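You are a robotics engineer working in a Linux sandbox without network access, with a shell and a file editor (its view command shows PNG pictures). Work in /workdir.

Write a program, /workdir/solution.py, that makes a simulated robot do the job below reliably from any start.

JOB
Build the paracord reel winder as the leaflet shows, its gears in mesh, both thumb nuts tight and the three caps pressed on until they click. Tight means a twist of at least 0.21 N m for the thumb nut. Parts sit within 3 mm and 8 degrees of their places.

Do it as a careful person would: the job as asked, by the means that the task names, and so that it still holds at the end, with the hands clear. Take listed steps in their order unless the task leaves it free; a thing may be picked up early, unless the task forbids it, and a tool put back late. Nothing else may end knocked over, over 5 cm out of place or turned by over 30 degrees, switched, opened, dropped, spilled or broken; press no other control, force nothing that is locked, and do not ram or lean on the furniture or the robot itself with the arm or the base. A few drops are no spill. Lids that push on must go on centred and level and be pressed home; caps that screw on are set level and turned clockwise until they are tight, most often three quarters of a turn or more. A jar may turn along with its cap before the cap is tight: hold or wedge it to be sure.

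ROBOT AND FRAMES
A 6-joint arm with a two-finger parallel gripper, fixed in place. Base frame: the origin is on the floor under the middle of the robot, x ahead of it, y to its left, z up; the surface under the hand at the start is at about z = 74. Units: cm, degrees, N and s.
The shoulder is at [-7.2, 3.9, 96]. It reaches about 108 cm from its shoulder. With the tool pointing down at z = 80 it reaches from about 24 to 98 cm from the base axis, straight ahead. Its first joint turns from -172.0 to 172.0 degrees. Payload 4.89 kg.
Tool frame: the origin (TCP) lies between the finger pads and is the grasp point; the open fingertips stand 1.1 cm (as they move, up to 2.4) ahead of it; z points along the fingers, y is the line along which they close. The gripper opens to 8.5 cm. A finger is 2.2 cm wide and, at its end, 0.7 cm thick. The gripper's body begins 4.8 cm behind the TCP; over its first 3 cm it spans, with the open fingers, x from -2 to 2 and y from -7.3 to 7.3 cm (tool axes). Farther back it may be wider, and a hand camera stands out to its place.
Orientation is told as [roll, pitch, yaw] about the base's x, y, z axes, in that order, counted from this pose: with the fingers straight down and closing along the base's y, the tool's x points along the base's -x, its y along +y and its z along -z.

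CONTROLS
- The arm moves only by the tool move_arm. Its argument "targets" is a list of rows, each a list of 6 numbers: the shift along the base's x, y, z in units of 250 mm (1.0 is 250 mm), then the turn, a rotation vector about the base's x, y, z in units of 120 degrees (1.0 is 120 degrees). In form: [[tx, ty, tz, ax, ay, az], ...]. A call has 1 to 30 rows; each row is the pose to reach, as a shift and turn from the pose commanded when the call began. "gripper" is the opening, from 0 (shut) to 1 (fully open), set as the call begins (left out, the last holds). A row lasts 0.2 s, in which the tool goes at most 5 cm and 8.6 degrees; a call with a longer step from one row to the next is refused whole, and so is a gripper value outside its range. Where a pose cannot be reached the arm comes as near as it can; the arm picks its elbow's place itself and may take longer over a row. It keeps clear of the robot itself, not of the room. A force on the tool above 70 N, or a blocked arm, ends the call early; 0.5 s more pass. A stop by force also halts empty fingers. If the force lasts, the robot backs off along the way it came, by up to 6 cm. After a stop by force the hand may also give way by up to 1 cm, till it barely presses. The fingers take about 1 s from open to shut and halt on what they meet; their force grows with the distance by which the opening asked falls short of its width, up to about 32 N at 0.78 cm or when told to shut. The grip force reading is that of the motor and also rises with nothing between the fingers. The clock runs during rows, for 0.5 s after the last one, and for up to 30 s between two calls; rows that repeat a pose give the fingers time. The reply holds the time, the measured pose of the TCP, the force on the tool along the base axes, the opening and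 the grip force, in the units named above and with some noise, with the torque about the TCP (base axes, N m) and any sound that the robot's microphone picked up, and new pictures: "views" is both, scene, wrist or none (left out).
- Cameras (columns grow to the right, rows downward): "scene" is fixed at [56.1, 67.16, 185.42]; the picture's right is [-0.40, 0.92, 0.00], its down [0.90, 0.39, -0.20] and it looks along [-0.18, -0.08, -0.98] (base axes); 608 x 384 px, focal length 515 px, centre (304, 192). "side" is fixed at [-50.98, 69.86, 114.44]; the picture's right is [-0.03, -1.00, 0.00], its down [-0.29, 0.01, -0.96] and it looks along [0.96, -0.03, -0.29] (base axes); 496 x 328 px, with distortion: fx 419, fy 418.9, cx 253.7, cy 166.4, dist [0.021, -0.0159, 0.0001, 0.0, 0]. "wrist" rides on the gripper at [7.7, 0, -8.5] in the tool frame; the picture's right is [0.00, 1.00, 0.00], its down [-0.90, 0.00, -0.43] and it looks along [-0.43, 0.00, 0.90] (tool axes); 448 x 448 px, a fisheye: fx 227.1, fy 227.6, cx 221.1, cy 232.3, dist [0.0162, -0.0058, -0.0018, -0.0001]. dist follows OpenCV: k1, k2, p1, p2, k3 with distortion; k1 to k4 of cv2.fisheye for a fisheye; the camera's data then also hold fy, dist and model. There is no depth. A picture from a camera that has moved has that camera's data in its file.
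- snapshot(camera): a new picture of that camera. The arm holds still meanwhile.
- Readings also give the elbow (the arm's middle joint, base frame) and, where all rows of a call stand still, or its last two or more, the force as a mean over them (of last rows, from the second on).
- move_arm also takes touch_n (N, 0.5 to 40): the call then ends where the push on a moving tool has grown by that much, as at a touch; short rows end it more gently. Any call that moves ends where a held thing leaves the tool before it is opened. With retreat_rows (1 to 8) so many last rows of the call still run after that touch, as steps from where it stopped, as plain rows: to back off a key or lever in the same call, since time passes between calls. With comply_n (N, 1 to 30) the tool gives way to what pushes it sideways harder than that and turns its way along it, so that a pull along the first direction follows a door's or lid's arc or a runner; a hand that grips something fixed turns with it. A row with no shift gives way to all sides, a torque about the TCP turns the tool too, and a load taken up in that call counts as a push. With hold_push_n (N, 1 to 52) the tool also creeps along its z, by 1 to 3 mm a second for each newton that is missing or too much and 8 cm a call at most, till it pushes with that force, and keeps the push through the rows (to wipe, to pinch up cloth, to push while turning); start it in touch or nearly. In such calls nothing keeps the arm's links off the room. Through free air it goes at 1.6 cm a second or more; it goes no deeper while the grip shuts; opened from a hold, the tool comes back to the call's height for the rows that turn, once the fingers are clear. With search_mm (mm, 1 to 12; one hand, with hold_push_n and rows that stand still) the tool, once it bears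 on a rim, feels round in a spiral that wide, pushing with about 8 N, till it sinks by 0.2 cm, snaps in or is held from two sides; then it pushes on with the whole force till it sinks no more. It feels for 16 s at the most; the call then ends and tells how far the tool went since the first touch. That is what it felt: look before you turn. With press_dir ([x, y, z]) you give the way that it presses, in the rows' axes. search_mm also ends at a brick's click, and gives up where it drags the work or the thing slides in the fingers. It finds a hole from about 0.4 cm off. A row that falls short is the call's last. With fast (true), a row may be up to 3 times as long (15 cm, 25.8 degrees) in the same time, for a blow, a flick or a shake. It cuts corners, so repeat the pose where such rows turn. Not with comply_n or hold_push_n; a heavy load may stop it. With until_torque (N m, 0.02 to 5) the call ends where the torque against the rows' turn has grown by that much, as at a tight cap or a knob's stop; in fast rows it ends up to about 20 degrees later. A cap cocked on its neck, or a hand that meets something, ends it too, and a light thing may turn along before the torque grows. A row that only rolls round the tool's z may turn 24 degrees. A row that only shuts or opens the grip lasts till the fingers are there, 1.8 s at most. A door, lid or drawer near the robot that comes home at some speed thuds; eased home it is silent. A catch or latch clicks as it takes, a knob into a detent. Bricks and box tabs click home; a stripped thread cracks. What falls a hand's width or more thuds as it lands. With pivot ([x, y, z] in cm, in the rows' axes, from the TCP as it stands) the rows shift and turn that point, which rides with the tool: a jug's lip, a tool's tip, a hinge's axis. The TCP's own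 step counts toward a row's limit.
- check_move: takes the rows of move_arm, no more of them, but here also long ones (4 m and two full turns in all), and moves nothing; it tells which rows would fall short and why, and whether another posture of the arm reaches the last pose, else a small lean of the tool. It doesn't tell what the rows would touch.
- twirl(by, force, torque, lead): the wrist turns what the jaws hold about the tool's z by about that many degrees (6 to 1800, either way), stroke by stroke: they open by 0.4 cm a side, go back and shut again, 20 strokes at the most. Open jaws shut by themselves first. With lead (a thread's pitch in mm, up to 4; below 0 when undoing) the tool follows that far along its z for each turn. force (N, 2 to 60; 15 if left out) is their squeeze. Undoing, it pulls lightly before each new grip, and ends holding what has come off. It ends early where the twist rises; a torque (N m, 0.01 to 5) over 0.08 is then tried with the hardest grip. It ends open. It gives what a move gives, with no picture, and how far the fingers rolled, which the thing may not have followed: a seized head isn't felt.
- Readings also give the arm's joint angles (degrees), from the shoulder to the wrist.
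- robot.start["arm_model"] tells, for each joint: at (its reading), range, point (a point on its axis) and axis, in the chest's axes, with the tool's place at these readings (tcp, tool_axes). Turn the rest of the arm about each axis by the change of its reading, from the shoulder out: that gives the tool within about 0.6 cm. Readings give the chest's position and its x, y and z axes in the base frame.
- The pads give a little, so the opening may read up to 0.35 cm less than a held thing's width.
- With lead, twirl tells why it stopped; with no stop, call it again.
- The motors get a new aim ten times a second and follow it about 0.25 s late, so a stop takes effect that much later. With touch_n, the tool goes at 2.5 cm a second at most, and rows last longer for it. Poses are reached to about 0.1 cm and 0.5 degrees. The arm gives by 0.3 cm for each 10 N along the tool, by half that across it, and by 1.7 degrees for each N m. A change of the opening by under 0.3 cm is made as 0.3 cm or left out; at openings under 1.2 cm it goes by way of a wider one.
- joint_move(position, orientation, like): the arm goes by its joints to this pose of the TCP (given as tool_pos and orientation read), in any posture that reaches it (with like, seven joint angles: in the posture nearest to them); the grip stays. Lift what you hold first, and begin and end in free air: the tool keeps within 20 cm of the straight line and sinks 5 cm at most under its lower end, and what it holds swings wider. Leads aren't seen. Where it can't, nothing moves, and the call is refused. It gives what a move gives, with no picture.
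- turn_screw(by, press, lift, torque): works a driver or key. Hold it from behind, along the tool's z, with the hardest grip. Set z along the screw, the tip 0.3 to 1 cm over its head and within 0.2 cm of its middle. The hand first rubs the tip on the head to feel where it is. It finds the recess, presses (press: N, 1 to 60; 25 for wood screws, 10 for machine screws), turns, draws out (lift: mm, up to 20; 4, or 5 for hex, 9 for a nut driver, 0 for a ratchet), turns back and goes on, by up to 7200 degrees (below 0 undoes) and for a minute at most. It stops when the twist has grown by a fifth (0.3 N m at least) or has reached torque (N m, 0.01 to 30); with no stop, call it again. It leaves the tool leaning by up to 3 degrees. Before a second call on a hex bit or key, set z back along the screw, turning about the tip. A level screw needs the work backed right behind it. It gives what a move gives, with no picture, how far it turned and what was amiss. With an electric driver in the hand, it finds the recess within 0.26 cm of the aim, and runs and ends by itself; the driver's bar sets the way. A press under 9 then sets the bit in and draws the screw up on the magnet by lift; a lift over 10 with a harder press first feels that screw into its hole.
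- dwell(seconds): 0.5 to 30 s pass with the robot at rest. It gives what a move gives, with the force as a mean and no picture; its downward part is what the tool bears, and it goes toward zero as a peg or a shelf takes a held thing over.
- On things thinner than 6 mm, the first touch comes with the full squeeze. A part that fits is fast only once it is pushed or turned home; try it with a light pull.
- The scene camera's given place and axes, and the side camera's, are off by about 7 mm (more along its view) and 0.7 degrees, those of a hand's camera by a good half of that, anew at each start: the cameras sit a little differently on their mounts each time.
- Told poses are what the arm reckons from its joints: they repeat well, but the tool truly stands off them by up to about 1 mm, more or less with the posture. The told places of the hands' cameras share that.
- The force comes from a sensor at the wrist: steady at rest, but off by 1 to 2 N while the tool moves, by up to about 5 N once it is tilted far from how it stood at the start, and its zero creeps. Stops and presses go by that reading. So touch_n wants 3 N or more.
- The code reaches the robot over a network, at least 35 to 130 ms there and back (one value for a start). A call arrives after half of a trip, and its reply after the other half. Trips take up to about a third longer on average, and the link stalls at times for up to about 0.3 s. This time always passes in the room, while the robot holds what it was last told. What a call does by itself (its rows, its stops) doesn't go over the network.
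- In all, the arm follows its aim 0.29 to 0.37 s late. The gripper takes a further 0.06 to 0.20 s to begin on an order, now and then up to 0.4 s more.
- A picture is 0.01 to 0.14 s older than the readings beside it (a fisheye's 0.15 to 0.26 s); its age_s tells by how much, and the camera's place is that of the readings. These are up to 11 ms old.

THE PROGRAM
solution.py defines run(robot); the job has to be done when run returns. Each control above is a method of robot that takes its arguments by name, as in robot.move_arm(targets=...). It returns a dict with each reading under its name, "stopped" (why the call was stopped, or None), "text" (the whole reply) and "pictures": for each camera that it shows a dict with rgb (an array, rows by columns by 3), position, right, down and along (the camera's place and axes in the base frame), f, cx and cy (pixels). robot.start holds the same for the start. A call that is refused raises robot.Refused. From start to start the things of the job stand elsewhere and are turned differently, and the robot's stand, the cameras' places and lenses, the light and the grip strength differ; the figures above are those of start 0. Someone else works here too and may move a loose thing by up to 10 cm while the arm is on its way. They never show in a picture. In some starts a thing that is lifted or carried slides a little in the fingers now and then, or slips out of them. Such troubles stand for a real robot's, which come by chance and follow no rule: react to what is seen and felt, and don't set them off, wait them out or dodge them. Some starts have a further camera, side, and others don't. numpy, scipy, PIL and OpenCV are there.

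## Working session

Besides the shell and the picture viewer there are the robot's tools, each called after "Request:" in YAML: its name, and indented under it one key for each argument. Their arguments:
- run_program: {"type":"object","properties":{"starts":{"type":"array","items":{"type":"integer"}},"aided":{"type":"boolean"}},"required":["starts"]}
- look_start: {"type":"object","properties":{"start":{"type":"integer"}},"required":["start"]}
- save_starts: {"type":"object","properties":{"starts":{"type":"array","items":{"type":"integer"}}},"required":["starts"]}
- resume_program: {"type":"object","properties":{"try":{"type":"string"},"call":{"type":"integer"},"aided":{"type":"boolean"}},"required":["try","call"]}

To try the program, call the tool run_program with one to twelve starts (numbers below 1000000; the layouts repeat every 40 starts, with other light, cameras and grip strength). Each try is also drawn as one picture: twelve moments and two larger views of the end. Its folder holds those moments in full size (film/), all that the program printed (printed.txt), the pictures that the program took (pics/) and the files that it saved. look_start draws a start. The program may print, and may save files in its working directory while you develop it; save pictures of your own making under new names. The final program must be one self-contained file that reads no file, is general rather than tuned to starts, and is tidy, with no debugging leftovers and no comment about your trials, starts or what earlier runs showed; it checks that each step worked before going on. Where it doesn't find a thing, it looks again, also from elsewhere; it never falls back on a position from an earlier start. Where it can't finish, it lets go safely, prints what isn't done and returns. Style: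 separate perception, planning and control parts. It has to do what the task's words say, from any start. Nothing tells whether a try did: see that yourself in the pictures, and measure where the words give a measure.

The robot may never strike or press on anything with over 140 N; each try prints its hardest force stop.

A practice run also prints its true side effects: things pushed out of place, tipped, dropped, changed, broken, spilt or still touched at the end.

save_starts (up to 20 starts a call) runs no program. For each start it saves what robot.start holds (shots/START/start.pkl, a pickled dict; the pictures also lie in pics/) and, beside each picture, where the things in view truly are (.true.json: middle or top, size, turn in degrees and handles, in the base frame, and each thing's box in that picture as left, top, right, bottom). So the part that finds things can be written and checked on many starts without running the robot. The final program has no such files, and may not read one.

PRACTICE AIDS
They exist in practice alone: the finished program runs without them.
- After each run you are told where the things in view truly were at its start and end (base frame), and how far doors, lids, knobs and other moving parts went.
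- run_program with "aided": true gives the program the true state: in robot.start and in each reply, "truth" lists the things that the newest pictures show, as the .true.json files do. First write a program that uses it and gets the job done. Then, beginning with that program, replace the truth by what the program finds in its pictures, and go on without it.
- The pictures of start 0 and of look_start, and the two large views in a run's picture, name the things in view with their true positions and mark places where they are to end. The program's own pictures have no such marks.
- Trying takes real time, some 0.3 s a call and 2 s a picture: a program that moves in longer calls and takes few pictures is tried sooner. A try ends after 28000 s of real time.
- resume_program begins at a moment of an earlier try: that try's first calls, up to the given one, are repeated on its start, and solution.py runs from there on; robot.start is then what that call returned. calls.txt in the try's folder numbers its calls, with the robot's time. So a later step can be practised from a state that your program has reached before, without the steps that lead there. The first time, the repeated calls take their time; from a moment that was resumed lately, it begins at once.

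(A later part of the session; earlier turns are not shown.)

```bash
cd /workdir && cat src/30_site.py src/35_parts.py
```

```text
# ----------------------------------------------------------------------------------------------
# Perception: the table and the leaflet
# ----------------------------------------------------------------------------------------------

TABLE_HEIGHT, TABLE_SIZE = 74.0, np.array([91.6, 57.5])
LEAFLET_WIDTH, LEAFLET_LENGTH, LEAFLET_LEAN = 42.3, 30.2, 28.0


def grid(xs, ys, z=0.0):
    """Points of a level grid, rows along y and columns along x."""
    x, y = np.meshgrid(xs, ys)
    return np.stack([x, y, np.full(x.shape, z)], -1)


def colours_at(views, points, screens=()):
    """The colour of each point in each view, NaN where the view does not show it."""
    colours = np.array([sample(view.colour, view.project(points)) for view in views])
    for colour, view in zip(colours, views):
        colour[~view.shows(points, screens=screens)] = np.nan
    return colours


def mean_seen(values, axis=0):
    """Mean of the values that are not NaN; NaN where there are none."""
    count = np.isfinite(values).sum(axis)
    return np.where(count > 0, np.nansum(values, axis) / np.maximum(count, 1), np.nan)


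@dataclass
class Table:
    """The top's middle, with x along it and y away from the robot, and half its length and depth."""
    frame: np.ndarray
    half: np.ndarray

    @property
    def z(self):
        return self.frame[2, 3]

    def inset(self, points):
        """How far inside the top's outline these points lie."""
        return (self.half - np.abs(carry(inverse(self.frame), points)[..., :2])).min(-1)

    def cells(self, step, rim=0.0):
        return carry(self.frame, grid(*(np.arange(rim - half, half - rim, step) for half in self.half)))


def best_rectangle(image, corner, step, half, band):
    """The pose and score of the rectangle along whose sides a level map falls off the most.

    The map's rows run along y and its columns along x, from `corner` in steps of `step`.
    """
    size = len(image)
    middle = np.array(image.shape[::-1]) / 2 - 0.5
    span, reach = np.round(2 * half / step).astype(int), np.round(half / step).astype(int)
    shift, best = max(1, round(band / step)), (0.0, None)
    turn_step = min(3.0, math.degrees(band / half[0]))
    for yaw in np.arange(-90.0, 90.0, turn_step):
        level = cv2.warpAffine(image, cv2.getRotationMatrix2D(tuple(middle), yaw, 1.0), (size, size), borderValue=np.nan)
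        score = np.zeros_like(level)
        for axis, length, distance in ((1, span[1], reach[0]), (0, span[0], reach[1])):
            fall = np.clip(np.nan_to_num(np.roll(level, shift, axis) - np.roll(level, -shift, axis)), -0.25, 0.25)
            fall = cv2.blur(fall, (1, length) if axis else (length, 1), borderType=cv2.BORDER_CONSTANT)
            score += (np.roll(fall, -distance, axis) - np.roll(fall, distance, axis)) * length / (2 * span.sum())
        _, top, _, place = cv2.minMaxLoc(score)
        if top > best[0]:
            centre = corner + step * (np.r_[middle, 0] + rotation((0, 0, yaw)) @ np.r_[place - middle, 0])
            best = top, upright(*centre, yaw)
    return best


def find_table(views, centre):
    """The wooden top near this point: a rectangle that is redder than the room round it."""
    points = grid(*(np.arange(-100.0, 100.0) + c for c in centre[:2]), TABLE_HEIGHT)
    redness = mean_seen(colours_at(views, points))[..., 0].astype(np.float32)
    score, frame = best_rectangle(np.clip(redness, 0.05, 0.6), points[0, 0], 1.0, TABLE_SIZE / 2, 2.0)
    if score < 0.04:
        return None
    if frame[:2, 1] @ frame[:2, 3] < 0:
        frame = turned(frame, (0, 0, 180))
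    return refine_table(Table(frame, TABLE_SIZE / 2), views)


def refine_table(table, views):
    """Moves each side of the table to where the redness falls off most steeply."""
    across, best = np.arange(-3.5, 3.6, 0.25), None
    for turn in np.arange(-2.0, 2.1, 0.5):
        frame, sides, total = table.frame @ upright(0, 0, 0, turn), [], 0.0
        for side in range(4):
            distance, length = table.half[side % 2], table.half[1 - side % 2] - 4
            band = carry(frame @ upright(0, 0, 0, 90 * side), grid(distance + across, np.arange(-length, length, 2.0)))
            redness = np.clip(mean_seen(colours_at(views, band)[..., 0]), -0.1, 0.6)
            fall = np.nansum(np.clip(redness[:, :-4] - redness[:, 4:], -0.2, 0.2), 0)
            sides.append(distance + (across[2:-2][fall.argmax()] if fall.max() > 0.5 else 0.0))
            total += fall.max()
        if best is None or total > best[0]:
            best = total, frame, np.reshape(sides, (2, 2))
    _, frame, (high, low) = best
    return Table(frame @ upright(*(high - low) / 2, 0), (high + low) / 2)


def leaflet_sheet(foot):
    """The frame of the leaflet's face from that of its lower edge: y runs up the sheet."""
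    return foot @ pose(axes=rotation((90 - LEAFLET_LEAN, 0, 0)))


@functools.cache
def leaflet_shape():
    half = LEAFLET_WIDTH / 2
    return Shape(0.5).frame(-half, half, 0, LEAFLET_LENGTH, 0).block(-half, half, 0, LEAFLET_LENGTH, -0.3, 0)


def find_leaflet(views, table):
    """The lower edge of the leaflet: a bright sheet that leans back, with wood round it."""
    half = LEAFLET_WIDTH / 2
    rim = [((x, 0), (0, -1)) for x in np.arange(1 - half, half, 2.0)]
    rim += [((side * half, y), (side, 0)) for side in (-1, 1) for y in np.arange(1.0, 26.0, 2.0)]
    place, outward = np.array(rim).transpose(1, 0, 2)
    place, outward = np.c_[place, np.zeros(len(rim))], np.c_[outward, np.zeros(len(rim))]
    best = (0.0, None)
    for turn in (-8, -4, 0, 4, 8):
        axes = table.frame @ upright(0, 0, 0, turn)
        feet = carry(axes, grid(np.arange(half - table.half[0], table.half[0] - half), np.arange(-12, table.half[1] - 8)))
        feet = feet.reshape(-1, 1, 3)
        inner, outer = (colours_at(views, feet + (place + side * outward) @ leaflet_sheet(axes)[:3, :3].T)
                        for side in (-0.8, 0.8))
        step = np.minimum(outer[..., 0] - inner[..., 0], 0.3) + 0.3 * np.minimum(inner[..., 2] - outer[..., 2], 0.8)
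        score = np.nansum(mean_seen(step), -1) / len(rim)
        if score.max() > best[0]:
            best = score.max(), pose(feet[score.argmax(), 0], axes[:3, :3])
    return best[1] if best[0] > 0.15 else None


def refine_leaflet(foot, views):
    values, _ = align(leaflet_shape(), views, lambda values, _: leaflet_sheet(slide(foot, values)), (1, 1, 3),
                      reaches=(8, 6, 4, 3, 2, 1.5))
    return slide(foot, values)
# ----------------------------------------------------------------------------------------------
# Perception: the base and the parts
# ----------------------------------------------------------------------------------------------

# Yellowness, saturation and brightness, each in units of how much the wood varies in it.
COLOUR_AXES = np.array([(-14.5, 8.2, 0.0), (3.3, 5.8, 0.0), (0.0, 0.0, 2.9)])
LEAST_LIKENESS, SURE_LIKENESS = 0.35, 0.45
SEARCH_ORDER = (PLATE, LARGE_GEAR, SMALL_GEAR, MIDDLE_GEAR, REEL, CRANK, GUIDE, NUT, CAP, PILLAR, BUSH)


class Scene:
    """What is known of the work place."""

    def __init__(self, table):
        self.table, self.leaflet, self.base = table, None, None
        self.loose = []      # parts on the table
        self.built = {}      # step: its part's pose on the base
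        self.rests = []      # (shape, pose) of what a part has lain on

    def assembly(self, without=None):
        """The base and what is on it, as (shape, pose) pairs."""
        if self.base is None:
            return []
        return [(BASE.shape, self.base)] + [(step.kind.shape, self.base @ frame)
                                            for step, frame in self.built.items() if step is not without]

    def things(self, without=None):
        loose = [(part.kind.lying, part.frame) for part in self.loose if part is not without]
        return self.assembly(without) + loose + self.rests

    def screens(self, without=None):
        """All that may hide something."""
        return [(leaflet_shape(), leaflet_sheet(self.leaflet))] + self.things(without)

    def bare(self, points):
        """Which points lie over the table, but not over the leaflet or the base."""
        x, y, _ = np.moveaxis(carry(inverse(self.leaflet), points), -1, 0)
        free = (self.table.inset(points) > -0.5) & ((np.abs(x) > LEAFLET_WIDTH / 2 + 0.3) | (y < -0.3))
        x, y, _ = np.moveaxis(carry(inverse(self.base), points), -1, 0)
        return free & ((np.abs(x) > BASE_LENGTH / 2) | (np.abs(y) > BASE_WIDTH / 2))

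    def wood(self, view):
        """The colour of the table in this view."""
        if view.wood is None:
            points = self.table.cells(2.0, 2.0).reshape(-1, 3)
            points = points[self.bare(points) & view.shows(points, self.screens())]
            nearest = points[np.argsort(np.linalg.norm(points - view.eye, axis=1))[:400]]
            view.wood = np.median(sample(view.colour, view.project(nearest)), 0) if len(nearest) else np.zeros(3)
        return view.wood


def square_cells(centre, reach, step):
    return grid(*(np.arange(-reach, reach, step) + c for c in centre[:2]), centre[2])


def find_base(views, scene):
    """The base: a grey rectangle on the wood, with its white label on the -y side."""
    table = scene.table
    points = square_cells(table.frame[:3, 3] + BASE_TOP * UP, np.linalg.norm(table.half), 0.5)
    redness = mean_seen(colours_at(views, points, scene.screens()[:1]))[..., 0].astype(np.float32)
    redness[table.inset(points) < 0] = np.nan
    score, frame = best_rectangle(-redness, points[0, 0], 0.5, np.array([BASE_LENGTH, BASE_WIDTH]) / 2, 0.8)
    if score < 0.1:
        return None
    label = grid(np.arange(LABEL[0], LABEL[1], 0.25), np.arange(LABEL[2] + 0.3, LABEL[3], 0.25), BASE_TOP).reshape(-1, 3)
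    frames = [shifted(turned(frame, (0, 0, turn)), -BASE_TOP * UP) for turn in (0, 180)]
    return max(frames, key=lambda option: np.nan_to_num(mean_seen(colours_at(views, carry(option, label))[..., 2].ravel())))


def calibrate(views, base):
    """How the hand camera sits on its mount, and the base's exact pose, from views of the base."""
    def place(values, view):
        view.remount(values[3:])
        return slide(base, values)

    values, support = align(BASE.shape, views, place, (1, 1, 3) + (0.5,) * 6, reaches=(9, 7, 5, 4, 3, 2, 1.5, 1.5))
    return values[3:], slide(base, values), support


def tint_match(contrast, tint):
    """About 1 where a contrast has this tint, about 0 where it has none or another one."""
    contrast, tint = contrast @ COLOUR_AXES.T, COLOUR_AXES @ tint
    amount = np.maximum(contrast @ tint, 0.0) / (tint @ tint)
    purity = amount * np.linalg.norm(tint) / (np.linalg.norm(contrast, axis=-1) + 1e-6)
    return np.tanh(2.0 * amount) * purity ** 2


def tint_map(views, scene, points):
    """The points' colours against the wood's, from the views that look most nearly down on them."""
    total, weights = np.zeros(points.shape), np.full(points.shape[:-1] + (1,), 1e-12)
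    bare = scene.bare(points)
    for view in views:
        way = view.eye - points
        distance = np.linalg.norm(way, axis=-1)
        seen = bare & (way[..., 2] > 0.5 * distance)
        seen[seen] = view.shows(points[seen], scene.screens()[:1] + scene.assembly())
        if seen.any():
            weight = (way[seen, 2:] / distance[seen, None]) ** 6 / distance[seen, None] ** 2
            total[seen] += weight * (sample(view.colour, view.project(points[seen])) - scene.wood(view))
            weights[seen] += weight
    return (total / weights).astype(np.float32)


def ring_mean(image, inner, outer, step):
    ticks = np.arange(-math.ceil(outer / step), math.ceil(outer / step) + 1) * step
    radius = np.hypot(*np.meshgrid(ticks, ticks))
    kernel = np.clip(np.minimum(radius - inner, outer - radius) / step + 0.5, 0.0, 1.0)
    return cv2.filter2D(image, -1, kernel / kernel.sum())


def covers(part, points, margin):
    """Which points lie over or under a loose part."""
    level = carry(inverse(part.frame), points) * (1, 1, 0)
    return part.kind.lying.hides(np.array([0.0, 0.0, 1e4]), level, margin)


def likely_places(kind, tints, points, known):
    """Poses at which a level map of tints may show this kind of part, the most likely first."""
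    step, (inner, outer, z) = points[0, 1, 0] - points[0, 0, 0], kind.face
    if kind.oblong:
        yellowness = np.clip(tints @ COLOUR_AXES[0] / (COLOUR_AXES[0] @ kind.tint), -0.5, 1.0).astype(np.float32)
        for part in known:
            yellowness[covers(part, points, 0.6)] = 0.0
        _, frame = best_rectangle(0.25 * yellowness[::2, ::2], points[0, 0], 2 * step, np.array(kind.oblong), 0.5)
        return [] if frame is None else [shifted(frame, -z * UP)]
    rim = 1.53 if kind is CRANK else kind.radius
    contrast = ring_mean(tints, inner, outer, step) - ring_mean(tints, rim + 0.1, rim + 0.7, step)
    merit = (tint_match(contrast, kind.tint) * np.linalg.norm(contrast @ COLOUR_AXES.T, axis=-1) ** 0.5).astype(np.float32)
    peaks = (merit > 0.1) & (merit == cv2.dilate(merit, np.ones((7, 7))))
    spots = points[peaks][np.argsort(-merit[peaks])]
    for part in known:
        spots = spots[~covers(part, spots, 0.6 * rim)]
    return [pose(spot - z * UP) for spot in spots[:12]]


def face_points(kind, frame):
    inner, outer, z = kind.face
    return carry(frame, [radius * heading(yaw) + z * UP for radius in np.linspace(inner, outer, 3) for yaw in range(0, 360, 30)])


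def best_views(kind, frame, views, screens, count=3):
    """The nearest views that show most of this part."""
    face = face_points(kind, frame)
    clear = [view for view in views if view.shows(face, screens).mean() > 0.7]
    return sorted(clear, key=lambda view: np.linalg.norm(view.eye - face[0]) + gap(view.eye, face[0]))[:count]


def edge_scores(shape, frame, views, screens, shifts=np.zeros((1, 3))):
    """How clearly the views show the shape's edges after each of these small shifts, from 0 to 1."""
    total, weight = np.zeros(len(shifts)), 1e-9
    for view in views:
        edges = edges_in_view(shape, frame, view, screens)
        if len(edges):
            strength = view.edge_strength(view.project(carry(frame, edges[:, :3]) + shifts[:, None]), outline(edges, frame, view)[1])
            total += (strength / (strength + 2.5)) @ edges[:, 6]
            weight += edges[:, 6].sum()
    return total / weight


def likeness(kind, shape, frame, views, scene, screens):
    """How much the views look like this part in this pose, by edges and colour, from 0 to 1."""
    tints = np.array([np.median(sample(view.colour, view.project(face_points(kind, frame))), 0) - scene.wood(view)
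                      for view in views])
    return edge_scores(shape, frame, views, screens)[0] * math.sqrt(tint_match(tints, kind.tint).max())


def best_shift(shape, frame, views, screens, reach, turns=(0.0,)):
    """The pose near this one, in one of these turns, that fits the edges best."""
    ticks = np.arange(-reach, reach + 0.01, 0.1)
    shifts, best = grid(ticks, ticks).reshape(-1, 3), (-1.0, frame)
    for turn in turns:
        option = turned(frame, (0, 0, turn))
        scores = edge_scores(shape, option, views, screens, shifts)
        if scores.max() > best[0]:
            best = scores.max(), shifted(option, shifts[scores.argmax()])
    return best[1]


def fit_part(kind, frame, views, scene, screens, reach=0.5, turns=(0.0,)):
    """The part's pose near this one, and its likeness there; no pose if the views do not show the place."""
    views = best_views(kind, frame, views, screens)
    if not views:
        return None, 0.0
    screens = [screen for screen in screens if gap(screen[1][:3, 3], frame[:3, 3]) < 30]
    if reach > 0.5:
        frame = best_shift(kind.lying, frame, views, screens, reach)
    frame = best_shift(kind.lying, frame, views, screens, min(reach, 0.5), turns)
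    values, _ = align(kind.lying, views, lambda values, _: slide(frame, values), (0.3, 0.3, 3.0 if kind.period else 1e-3),
                      screens=screens)
    frame = best_shift(kind.lying, slide(frame, values), views, screens, 0.0, kind.look_alikes)
    return frame, likeness(kind, kind.lying, frame, views, scene, screens)


def find_parts(kinds, views, scene, centre, reach):
    """Adds parts of these kinds (one for each entry) to the scene, as far as they show round this point."""
    maps = {}
    for kind in sorted(set(kinds), key=SEARCH_ORDER.index):
        level, wanted, fits = round(kind.rest + kind.face[2], 1), kinds.count(kind), []
        if level not in maps:
            points = square_cells((*centre[:2], scene.table.z + level), reach, 0.2)
            maps[level] = tint_map(views, scene, points), points
        for frame in likely_places(kind, *maps[level], scene.loose):
            frame, score = fit_part(kind, frame, views, scene, scene.screens(), 2.4 if kind is REEL else 0.5, kind.turns)
            if score > LEAST_LIKENESS and not any(covers(part, frame[None, :3, 3], 0.5)[0] for part in scene.loose):
                if all(gap(frame[:3, 3], other[:3, 3]) > 1.0 for _, other in fits):
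                    fits.append((score, frame))
            if sum(score > SURE_LIKENESS for score, _ in fits) >= wanted:
                break
        scene.loose += [Part(kind, frame) for _, frame in sorted(fits, key=lambda fit: -fit[0])[:wanted]]


def has_moved(part, view, scene):
    """Whether a near view shows that a loose part is no longer where it was."""
    way, screens = view.eye - part.position, scene.screens(part)
    if way[2] < gap(view.eye, part.position) or way[2] > 35:
        return False
    frame, score = fit_part(part.kind, part.frame, [view], scene, screens, 0.3)
    return frame is not None and score < LEAST_LIKENESS - 0.1


def refit_base(view, scene, screens):
    """The base's pose as this one view shows it, or None if it is not where it was."""
    def place(values, _=None):
        return shifted(slide(scene.base, values), values[3] * UP)

    values, support = align(BASE.shape, [view], place, (0.3, 0.3, 0.5, 0.1), (6, 4, 3, 2, 1.5), screens)
    return place(values) if support > 0.45 else None


def fit_held(kind, held, view):
    """A held part's pose in the tool frame, taking its height for granted, and the share of its edges found."""
    frame = view.tool @ held
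    values, support = align(kind.shape, [view], lambda values, _: slide(frame, values),
                            (0.2, 0.2, 3.0 if kind.period else 1e-3), (5, 3, 2, 1.5))
    return inverse(view.tool) @ slide(frame, values), support
```

```bash
cd /workdir && cat src/50_planning.py src/55_grasps.py
```

```text
# ----------------------------------------------------------------------------------------------
# Planning: what the arm reaches, and what is in its way
# ----------------------------------------------------------------------------------------------

WALL_GAPS = (1.5, 0.0, 15.0)     # room beside the table: right, behind, left
ROLL_LIMIT = 168.0
LOWER_HALF = np.array([(0, 0, -1)] + [heading(yaw) * c - UP * s for yaw in range(0, 360, 45)
                                      for c, s in ((1, 0), (0.71, 0.71))])


def posture(tool):
    """The last joint's angle and balls (centre, radius) round the arm; None if out of reach."""
    axis = tool[:3, 2]
    wrist = tool[:3, 3] - TOOL_LENGTH * axis
    swing = bearing(wrist - SHOULDER) - math.degrees(math.asin(WRIST_ASIDE / max(gap(wrist, SHOULDER), 14.0)))
    ahead, left = heading(swing), heading(swing + 90)
    back = np.cross(left, axis)
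    back /= np.linalg.norm(back)
    knuckle = wrist + WRIST_LINK * back
    forearm_end = knuckle - WRIST_ASIDE * left
    span = np.linalg.norm(forearm_end - SHOULDER)
    if not 22.0 < span < UPPER_ARM + FOREARM - 0.9:
        return None
    rise = math.asin((forearm_end - SHOULDER)[2] / span)
    rise += math.acos((UPPER_ARM ** 2 + span ** 2 - FOREARM ** 2) / (2 * UPPER_ARM * span))
    elbow = SHOULDER + UPPER_ARM * (ahead * math.cos(rise) + UP * math.sin(rise))
    links = ((elbow, elbow + 15 * left, 6.5), (elbow, forearm_end, 4.5), (forearm_end - 1.8 * left, knuckle, 4.5),
             (knuckle + 2 * back, wrist, 4.5), (wrist - 2 * axis, wrist + 10 * axis, 4.5))
    balls = np.array([(*centre, radius) for start, end, radius in links for centre in np.linspace(start, end, 5)])
    roll = math.degrees(math.atan2(np.cross(back, tool[:3, 0]) @ axis, back @ tool[:3, 0]))
    return roll, balls


class Relief:
    """A height map of the table with the leaflet and these (shape, pose) things on it.

    It is kept in copies that are widened by growing margins.  A thing given as `snug` is widened
    by the smallest margin only.
    """

    CELL, MARGINS, RIM = 0.2, (0.25, 0.6, 1.3), 4.0

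    def __init__(self, table, leaflet, things, snug=None):
        self.table, self.to_table = table, inverse(table.frame)
        size = np.ceil(2 * (table.half + self.RIM) / self.CELL).astype(int)
        self.maps = [np.full(size[::-1], table.z, np.float32)]
        if leaflet is None:
            self.maps[0] += LEAFLET_LENGTH
        else:
            cells = grid(*(np.arange(count) * self.CELL - half - self.RIM for count, half in zip(size, table.half)))
            x, y, _ = np.moveaxis(carry(inverse(leaflet) @ table.frame, cells), -1, 0)
            lean = math.radians(LEAFLET_LEAN)
            rise = np.clip((y + 0.25) / math.tan(lean), 0.0, LEAFLET_LENGTH * math.cos(lean))
            self.maps[0] += rise * (np.abs(x) < LEAFLET_WIDTH / 2 + 0.4)
        for shape, frame in things:
            self._add(shape, frame)
        self.maps = [cv2.dilate(self.maps[0], cv2.getStructuringElement(
            cv2.MORPH_ELLIPSE, (2 * round(margin / self.CELL) + 1,) * 2)) for margin in self.MARGINS]
        if snug:
            self._add(*snug)

    def _cells(self, points):
        return (carry(self.to_table, points)[..., :2] + self.table.half + self.RIM) / self.CELL

    def _raise(self, corners):
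        outline = cv2.convexHull(np.round(self._cells(corners)).astype(np.int32))
        mask = cv2.fillConvexPoly(np.zeros(self.maps[0].shape, np.uint8), outline, 1) > 0
        for heights in self.maps:
            heights[mask] = np.maximum(heights[mask], corners[:, 2].max())

    def _add(self, shape, frame):
        for corners in shape.solids():
            self._raise(carry(frame, corners))

    def heights(self, points, level):
        columns, rows = np.round(self._cells(points)).astype(int).T
        inside = (columns >= 0) & (rows >= 0) & (columns < self.maps[0].shape[1]) & (rows < self.maps[0].shape[0])
        heights = np.full(len(points), self.table.z)
        heights[inside] = self.maps[level][rows[inside], columns[inside]]
        return heights

    def wall_room(self, points):
        x, y, _ = carry(self.to_table, points).T
        (length, depth), (right, behind, left) = self.table.half, WALL_GAPS
        return np.minimum(np.minimum(length + right - x, depth + behind - y), length + left + x)

    def arm_room(self, tool, opening):
        """How far arm and hand stay off the walls and the arm off things; negative where it cannot take this pose."""
        arm = posture(tool)
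        if arm is None or abs(arm[0]) > ROLL_LIMIT:
            return -100.0
        centres, radii = arm[1][:, :3], arm[1][:, 3]
        hand = carry(tool, gripper_points(round(opening, 1))[::7])
        room = min((self.wall_room(centres) - radii).min(), self.wall_room(hand).min())
        for level, margin, left in ((2, 1.5, 1.5), (1, 0.6, 0.5), (0, 0.2, -100.0)):
            if self.lift_needed((centres[:, None] + (radii[:, None, None] + margin) * LOWER_HALF).reshape(-1, 3), level) < 0:
                break
            room = min(room, left)
        return room

    def lift_needed(self, points, level):
        """How far these points have to rise to be above everything."""
        return (self.heights(points, level) - points[:, 2]).max()

    def crowding(self, tool, opening):
        """A cost for how close this pose comes to things and walls; None where it touches them."""
        room = self.arm_room(tool, opening)
        points = carry(tool, gripper_points(round(opening, 1)))
        if room < 0 or self.lift_needed(points, 0) > -0.1:
            return None
        close = [cost for level, cost in ((1, 2.0), (2, 0.7)) if self.lift_needed(points, level) > -0.1]
        return sum(close) + 0.8 * max(0.0, 3.0 - room) + max(0.0, abs(posture(tool)[0]) - 140) / 20


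def blend(start, goal, turn):
    """Poses in small steps from start to goal, with the tool turning by `turn` about the vertical."""
    yaw, lean = yaw_of(start), lean_of(start)
    count = 1 + int(max(gap(start[:3, 3], goal[:3, 3]) / 2.0, abs(turn) / 7.0, abs(lean_of(goal) - lean) / 5.0))
    between = [pose(start[:3, 3] + share * (goal[:3, 3] - start[:3, 3]),
                    tool_axes(yaw + share * turn, lean + share * (lean_of(goal) - lean)))
               for share in np.arange(1, count) / count]
    return [start, *between, goal]


def arch(relief, poses, points, level, lowest):
    """The same way, rising no earlier and staying up no longer than these points of the hand need."""
    needed = []
    for tool in poses:
        placed = carry(tool, points)
        needed.append(tool[2, 3] + max(relief.lift_needed(placed, level) + 1.0 + 0.5 * level, lowest - placed[:, 2].min()))
    needed = np.pad(needed, 1, "edge")
    needed = np.r_[poses[0][2, 3], np.maximum(np.maximum(needed[:-2], needed[2:]), needed[1:-1]), poses[-1][2, 3]]
    heights = np.minimum(np.maximum.accumulate(needed), np.maximum.accumulate(needed[::-1])[::-1])
    return [shifted(tool, (z - tool[2, 3]) * UP) for tool, z in zip([poses[0], *poses, poses[-1]], heights)]


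def plan_route(relief, start, goal, opening, load=None, lowest=0.0):
    """A way for the tool over everything; load: points of a held part in the tool frame."""
    points = gripper_points(round(opening, 1))
    if load is not None:
        points = np.vstack([points, load])
    hub = carry(relief.table.frame, (0, 6 - relief.table.half[1], 0))
    hub[2] = min(start[2, 3], goal[2, 3])
    middle = (start[:3, 3] + goal[:3, 3]) / 2
    least_room = min(2.0, relief.arm_room(start, opening), relief.arm_room(goal, opening)) - 0.3
    for level, via in itertools.product((2, 1, 0), (None, middle, (middle + hub) / 2, hub)):
        stops = [start, goal] if via is None else [start, pose(via, start[:3, :3]), pose(via, goal[:3, :3]), goal]
        for long_way in (False, True):
            turn = wrap(yaw_of(goal) - yaw_of(start))
            turn -= math.copysign(360, turn) * long_way
            turns = [turn] if via is None else [0.0, turn, 0.0]
            poses = [tool for leg in zip(stops, stops[1:], turns) for tool in blend(*leg)]
            route = arch(relief, poses, points, level, relief.table.z + lowest)
            if all(relief.arm_room(tool, opening) >= max(least_room, -10.0) for tool in route[1:]):
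                return route
    return None


def plan_look(relief, tool, target, distance, lowest, screens=(), yaw=None, lean=0.0):
    """A pose near this one from which the hand camera looks down at the target."""
    options = []
    for trial_yaw, trial_lean, aside in itertools.product(range(0, 360, 15), (-35, -20, -10, 0, 10, 20, 35), (10, -10, 28)):
        axes = tool_axes(trial_yaw, trial_lean)
        eye = target - distance * tool_axes(trial_yaw, trial_lean + aside)[:, 2]
        turn = abs(wrap(trial_yaw - (yaw_of(tool) if yaw is None else yaw)))
        cost = abs(trial_lean + aside - lean) / 10 + abs(aside - 10) / 15 + abs(trial_lean) / 40 + turn / (90 if yaw is None else 15)
        options.append((cost, pose(eye - axes @ CAMERA_IN_TOOL, axes), eye))
    for _, look, eye in sorted(options, key=lambda option: option[0]):
        look = shifted(look, max(0.0, relief.table.z + lowest - look[2, 3]) * UP)
        hidden = any(shape.hides(carry(inverse(frame), eye), carry(inverse(frame), target), 0.0) for shape, frame in screens)
        if not hidden and relief.crowding(shifted(look, -2.0 * UP), FULL_OPENING) is not None \
                and relief.arm_room(look, FULL_OPENING) > 3.0:
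            return look
    return None
# ----------------------------------------------------------------------------------------------
# Planning: how to take a part and set it in its place
# ----------------------------------------------------------------------------------------------

MOST_LEAN = 65
HEADROOM = 7.0       # free height that a grasp needs above it, for looking and lifting


@dataclass
class Transfer:
    """One way to move a part: the tool's pose and opening round it, its pose where it is let go, and the opening there."""
    cost: float
    grasp: np.ndarray
    opening: float
    goal: np.ndarray
    release: float


def relief_of(scene, without=None, snug=None):
    return Relief(scene.table, scene.leaflet, scene.things(without), snug)


@functools.cache
def grip_on(kind, tips, yaw, lean):
    """The tool's pose in the part's frame, with the lowest corner of the fingertips at this height."""
    axes, angle = tool_axes(yaw, lean), math.radians(lean)
    aside = float(np.clip(1.5 * math.tan(angle), -0.7, 0.7))
    height = tips + (FINGER_HALF_WIDTH - abs(aside)) * abs(math.sin(angle))
    return pose(height * UP - axes @ (aside, 0.0, finger_reach(kind.width)), axes)


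def closes_freely(kind, grip):
    """Whether the fingers, closing on a part, miss what sticks out from it."""
    points = carry(grip, np.vstack([gripper_points(round(kind.width + play, 1)) for play in (0.0, 0.5)]))
    return not any(np.all((points > np.subtract(low, 0.12)) & (points < np.add(high, 0.12)), 1).any() for low, high in kind.spurs)


def stand_cost(relief, tool, opening, headroom):
    """The cost of coming down to this pose from above; infinite where that cannot be done."""
    cost = relief.crowding(tool, opening)
    if cost is None or relief.arm_room(shifted(tool, headroom * UP), opening) < 0:
        return math.inf
    return cost


def plan_transfer(scene, part, goals, rise, fineness):
    """The best way to bring a loose part to one of the goals, (cost, pose) pairs, coming down by `rise`.

    A goal counts in all the turns in which the part is the same.  Angles are tried in steps of `fineness`.
    """
    kind, best = part.kind, Transfer(math.inf, None, 0.0, None, 0.0)
    at_part = relief_of(scene, part, (kind.lying, part.frame))
    at_goals = [relief_of(scene, part, (kind.shape, goal)) for _, goal in goals]
    yaws = (0, 180) if kind is PLATE else range(0, 360, fineness)
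    leans = sorted(range(-MOST_LEAN + MOST_LEAN % fineness, MOST_LEAN + 1, fineness), key=abs)

    @functools.cache
    def setting(index, tips, yaw, lean):
        tool = goals[index][1] @ grip_on(kind, tips, yaw, lean)
        return min((goals[index][0] + stand_cost(at_goals[index], tool, kind.width + play, rise), kind.width + play)
                   for play in ((1.0, 2.0) if kind is GUIDE else (1.0,)))

    for lean, (rank, tips), (play, tight) in itertools.product(leans, enumerate(kind.tips), ((2.0, 0.0), (1.0, 1.0))):
        for yaw in yaws:
            taking, grip = abs(lean) / 8 + 0.4 * rank + tight, grip_on(kind, tips, yaw, lean)
            if taking < best.cost:
                taking += stand_cost(at_part, part.frame @ grip, kind.width + play, HEADROOM)
            if taking >= best.cost or not closes_freely(kind, grip):
                continue
            for index, turn in itertools.product(range(len(goals)), range(0, 360, kind.period or fineness)):
                goal = goals[index][1] @ upright(0, 0, 0, turn)
                cost = taking + abs(wrap(yaw_of(goal) - yaw_of(part.frame))) / 600
                if cost < best.cost:
                    extra, release = setting(index, tips, (yaw + turn) % 360, lean)
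                    if cost + extra < best.cost:
                        best = Transfer(cost + extra, part.frame @ grip, kind.width + play, goal, release)
    return best if best.cost < math.inf else None


def plan_fitting(scene, part, step):
    """The best way to bring a part to its seat; a bush may be let slide down the end of its shaft."""
    seat = scene.base @ step.seat
    goals = [(0.5 * drop, shifted(seat, drop * UP)) for drop in ((0.0, 1.0, 2.7) if step.kind is BUSH else (0.0,))]
    rise = step.entry + 2.0 - step.z
    return plan_transfer(scene, part, goals, rise, 10) or plan_transfer(scene, part, goals, rise, 5)


def free_spots(scene, part):
    """The places on the table with the most room round them, as poses for this part."""
    cells = scene.table.cells(2.0, 8.0).reshape(-1, 3)
    relief = relief_of(scene, part)
    taken = scene.table.cells(1.0).reshape(-1, 3)
    taken = taken[relief.heights(taken, 1) > scene.table.z + 0.1]
    room = np.array([np.linalg.norm(taken - cell, axis=1).min() for cell in cells])
    merit, spots = np.minimum(room, 9.0) - 0.05 * np.linalg.norm(cells - scene.base[:3, 3], axis=1), []
    for index in np.argsort(-merit):
        spot = pose(cells[index])
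        if room[index] > part.kind.radius + 1.5 and all(gap(cells[index], other[:3, 3]) > 8 for other in spots) \
                and relief.arm_room(spot @ grip_on(part.kind, 2.0, 0, 0), 5.0) > 3.0:
            spots.append(spot)
    return spots[:3]


def plan_staging(scene, part):
    """A way to move a part to a free place, from where it can be taken in a better way."""
    goals = [(0.3 * rank, spot @ upright(0, 0, 0, yaw_of(part.frame) + turn)) for rank, spot in enumerate(free_spots(scene, part))
             for turn in (range(0, 360, 90) if part.kind is CRANK else (0,))]
    return plan_transfer(scene, part, goals, HEADROOM, 5) if goals and not part.kind.rest else None


def plan_twirl(scene, step):
    """The upright grip on a nut from which the hand has the most room for a quarter turn back."""
    seat = scene.base @ step.seat
    relief = relief_of(scene, step)
    costs = [stand_cost(relief, seat @ grip_on(NUT, NUT.tips[0], yaw, 0), NUT.width + 1.0, 5.0) for yaw in range(0, 360, 5)]
    swept = [np.roll(costs, 1 - index)[:21] for index in range(len(costs))]
    index = int(np.argmin([cost.max() + cost.mean() for cost in swept]))
    return grip_on(NUT, NUT.tips[0], 5 * index, 0) if np.isfinite(swept[index].max()) else None


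def plan_press(scene, point):
    """The pose in which the shut fingertips, upright, rest on this point."""
    relief = relief_of(scene)
    tools = [pose(point + finger_reach(0.0) * UP, tool_axes(yaw)) for yaw in range(0, 360, 10)]
    costs = [stand_cost(relief, shifted(tool, 0.4 * UP), 0.0, 4.0) for tool in tools]
    return tools[int(np.argmin(costs))] if min(costs) < math.inf else None
```

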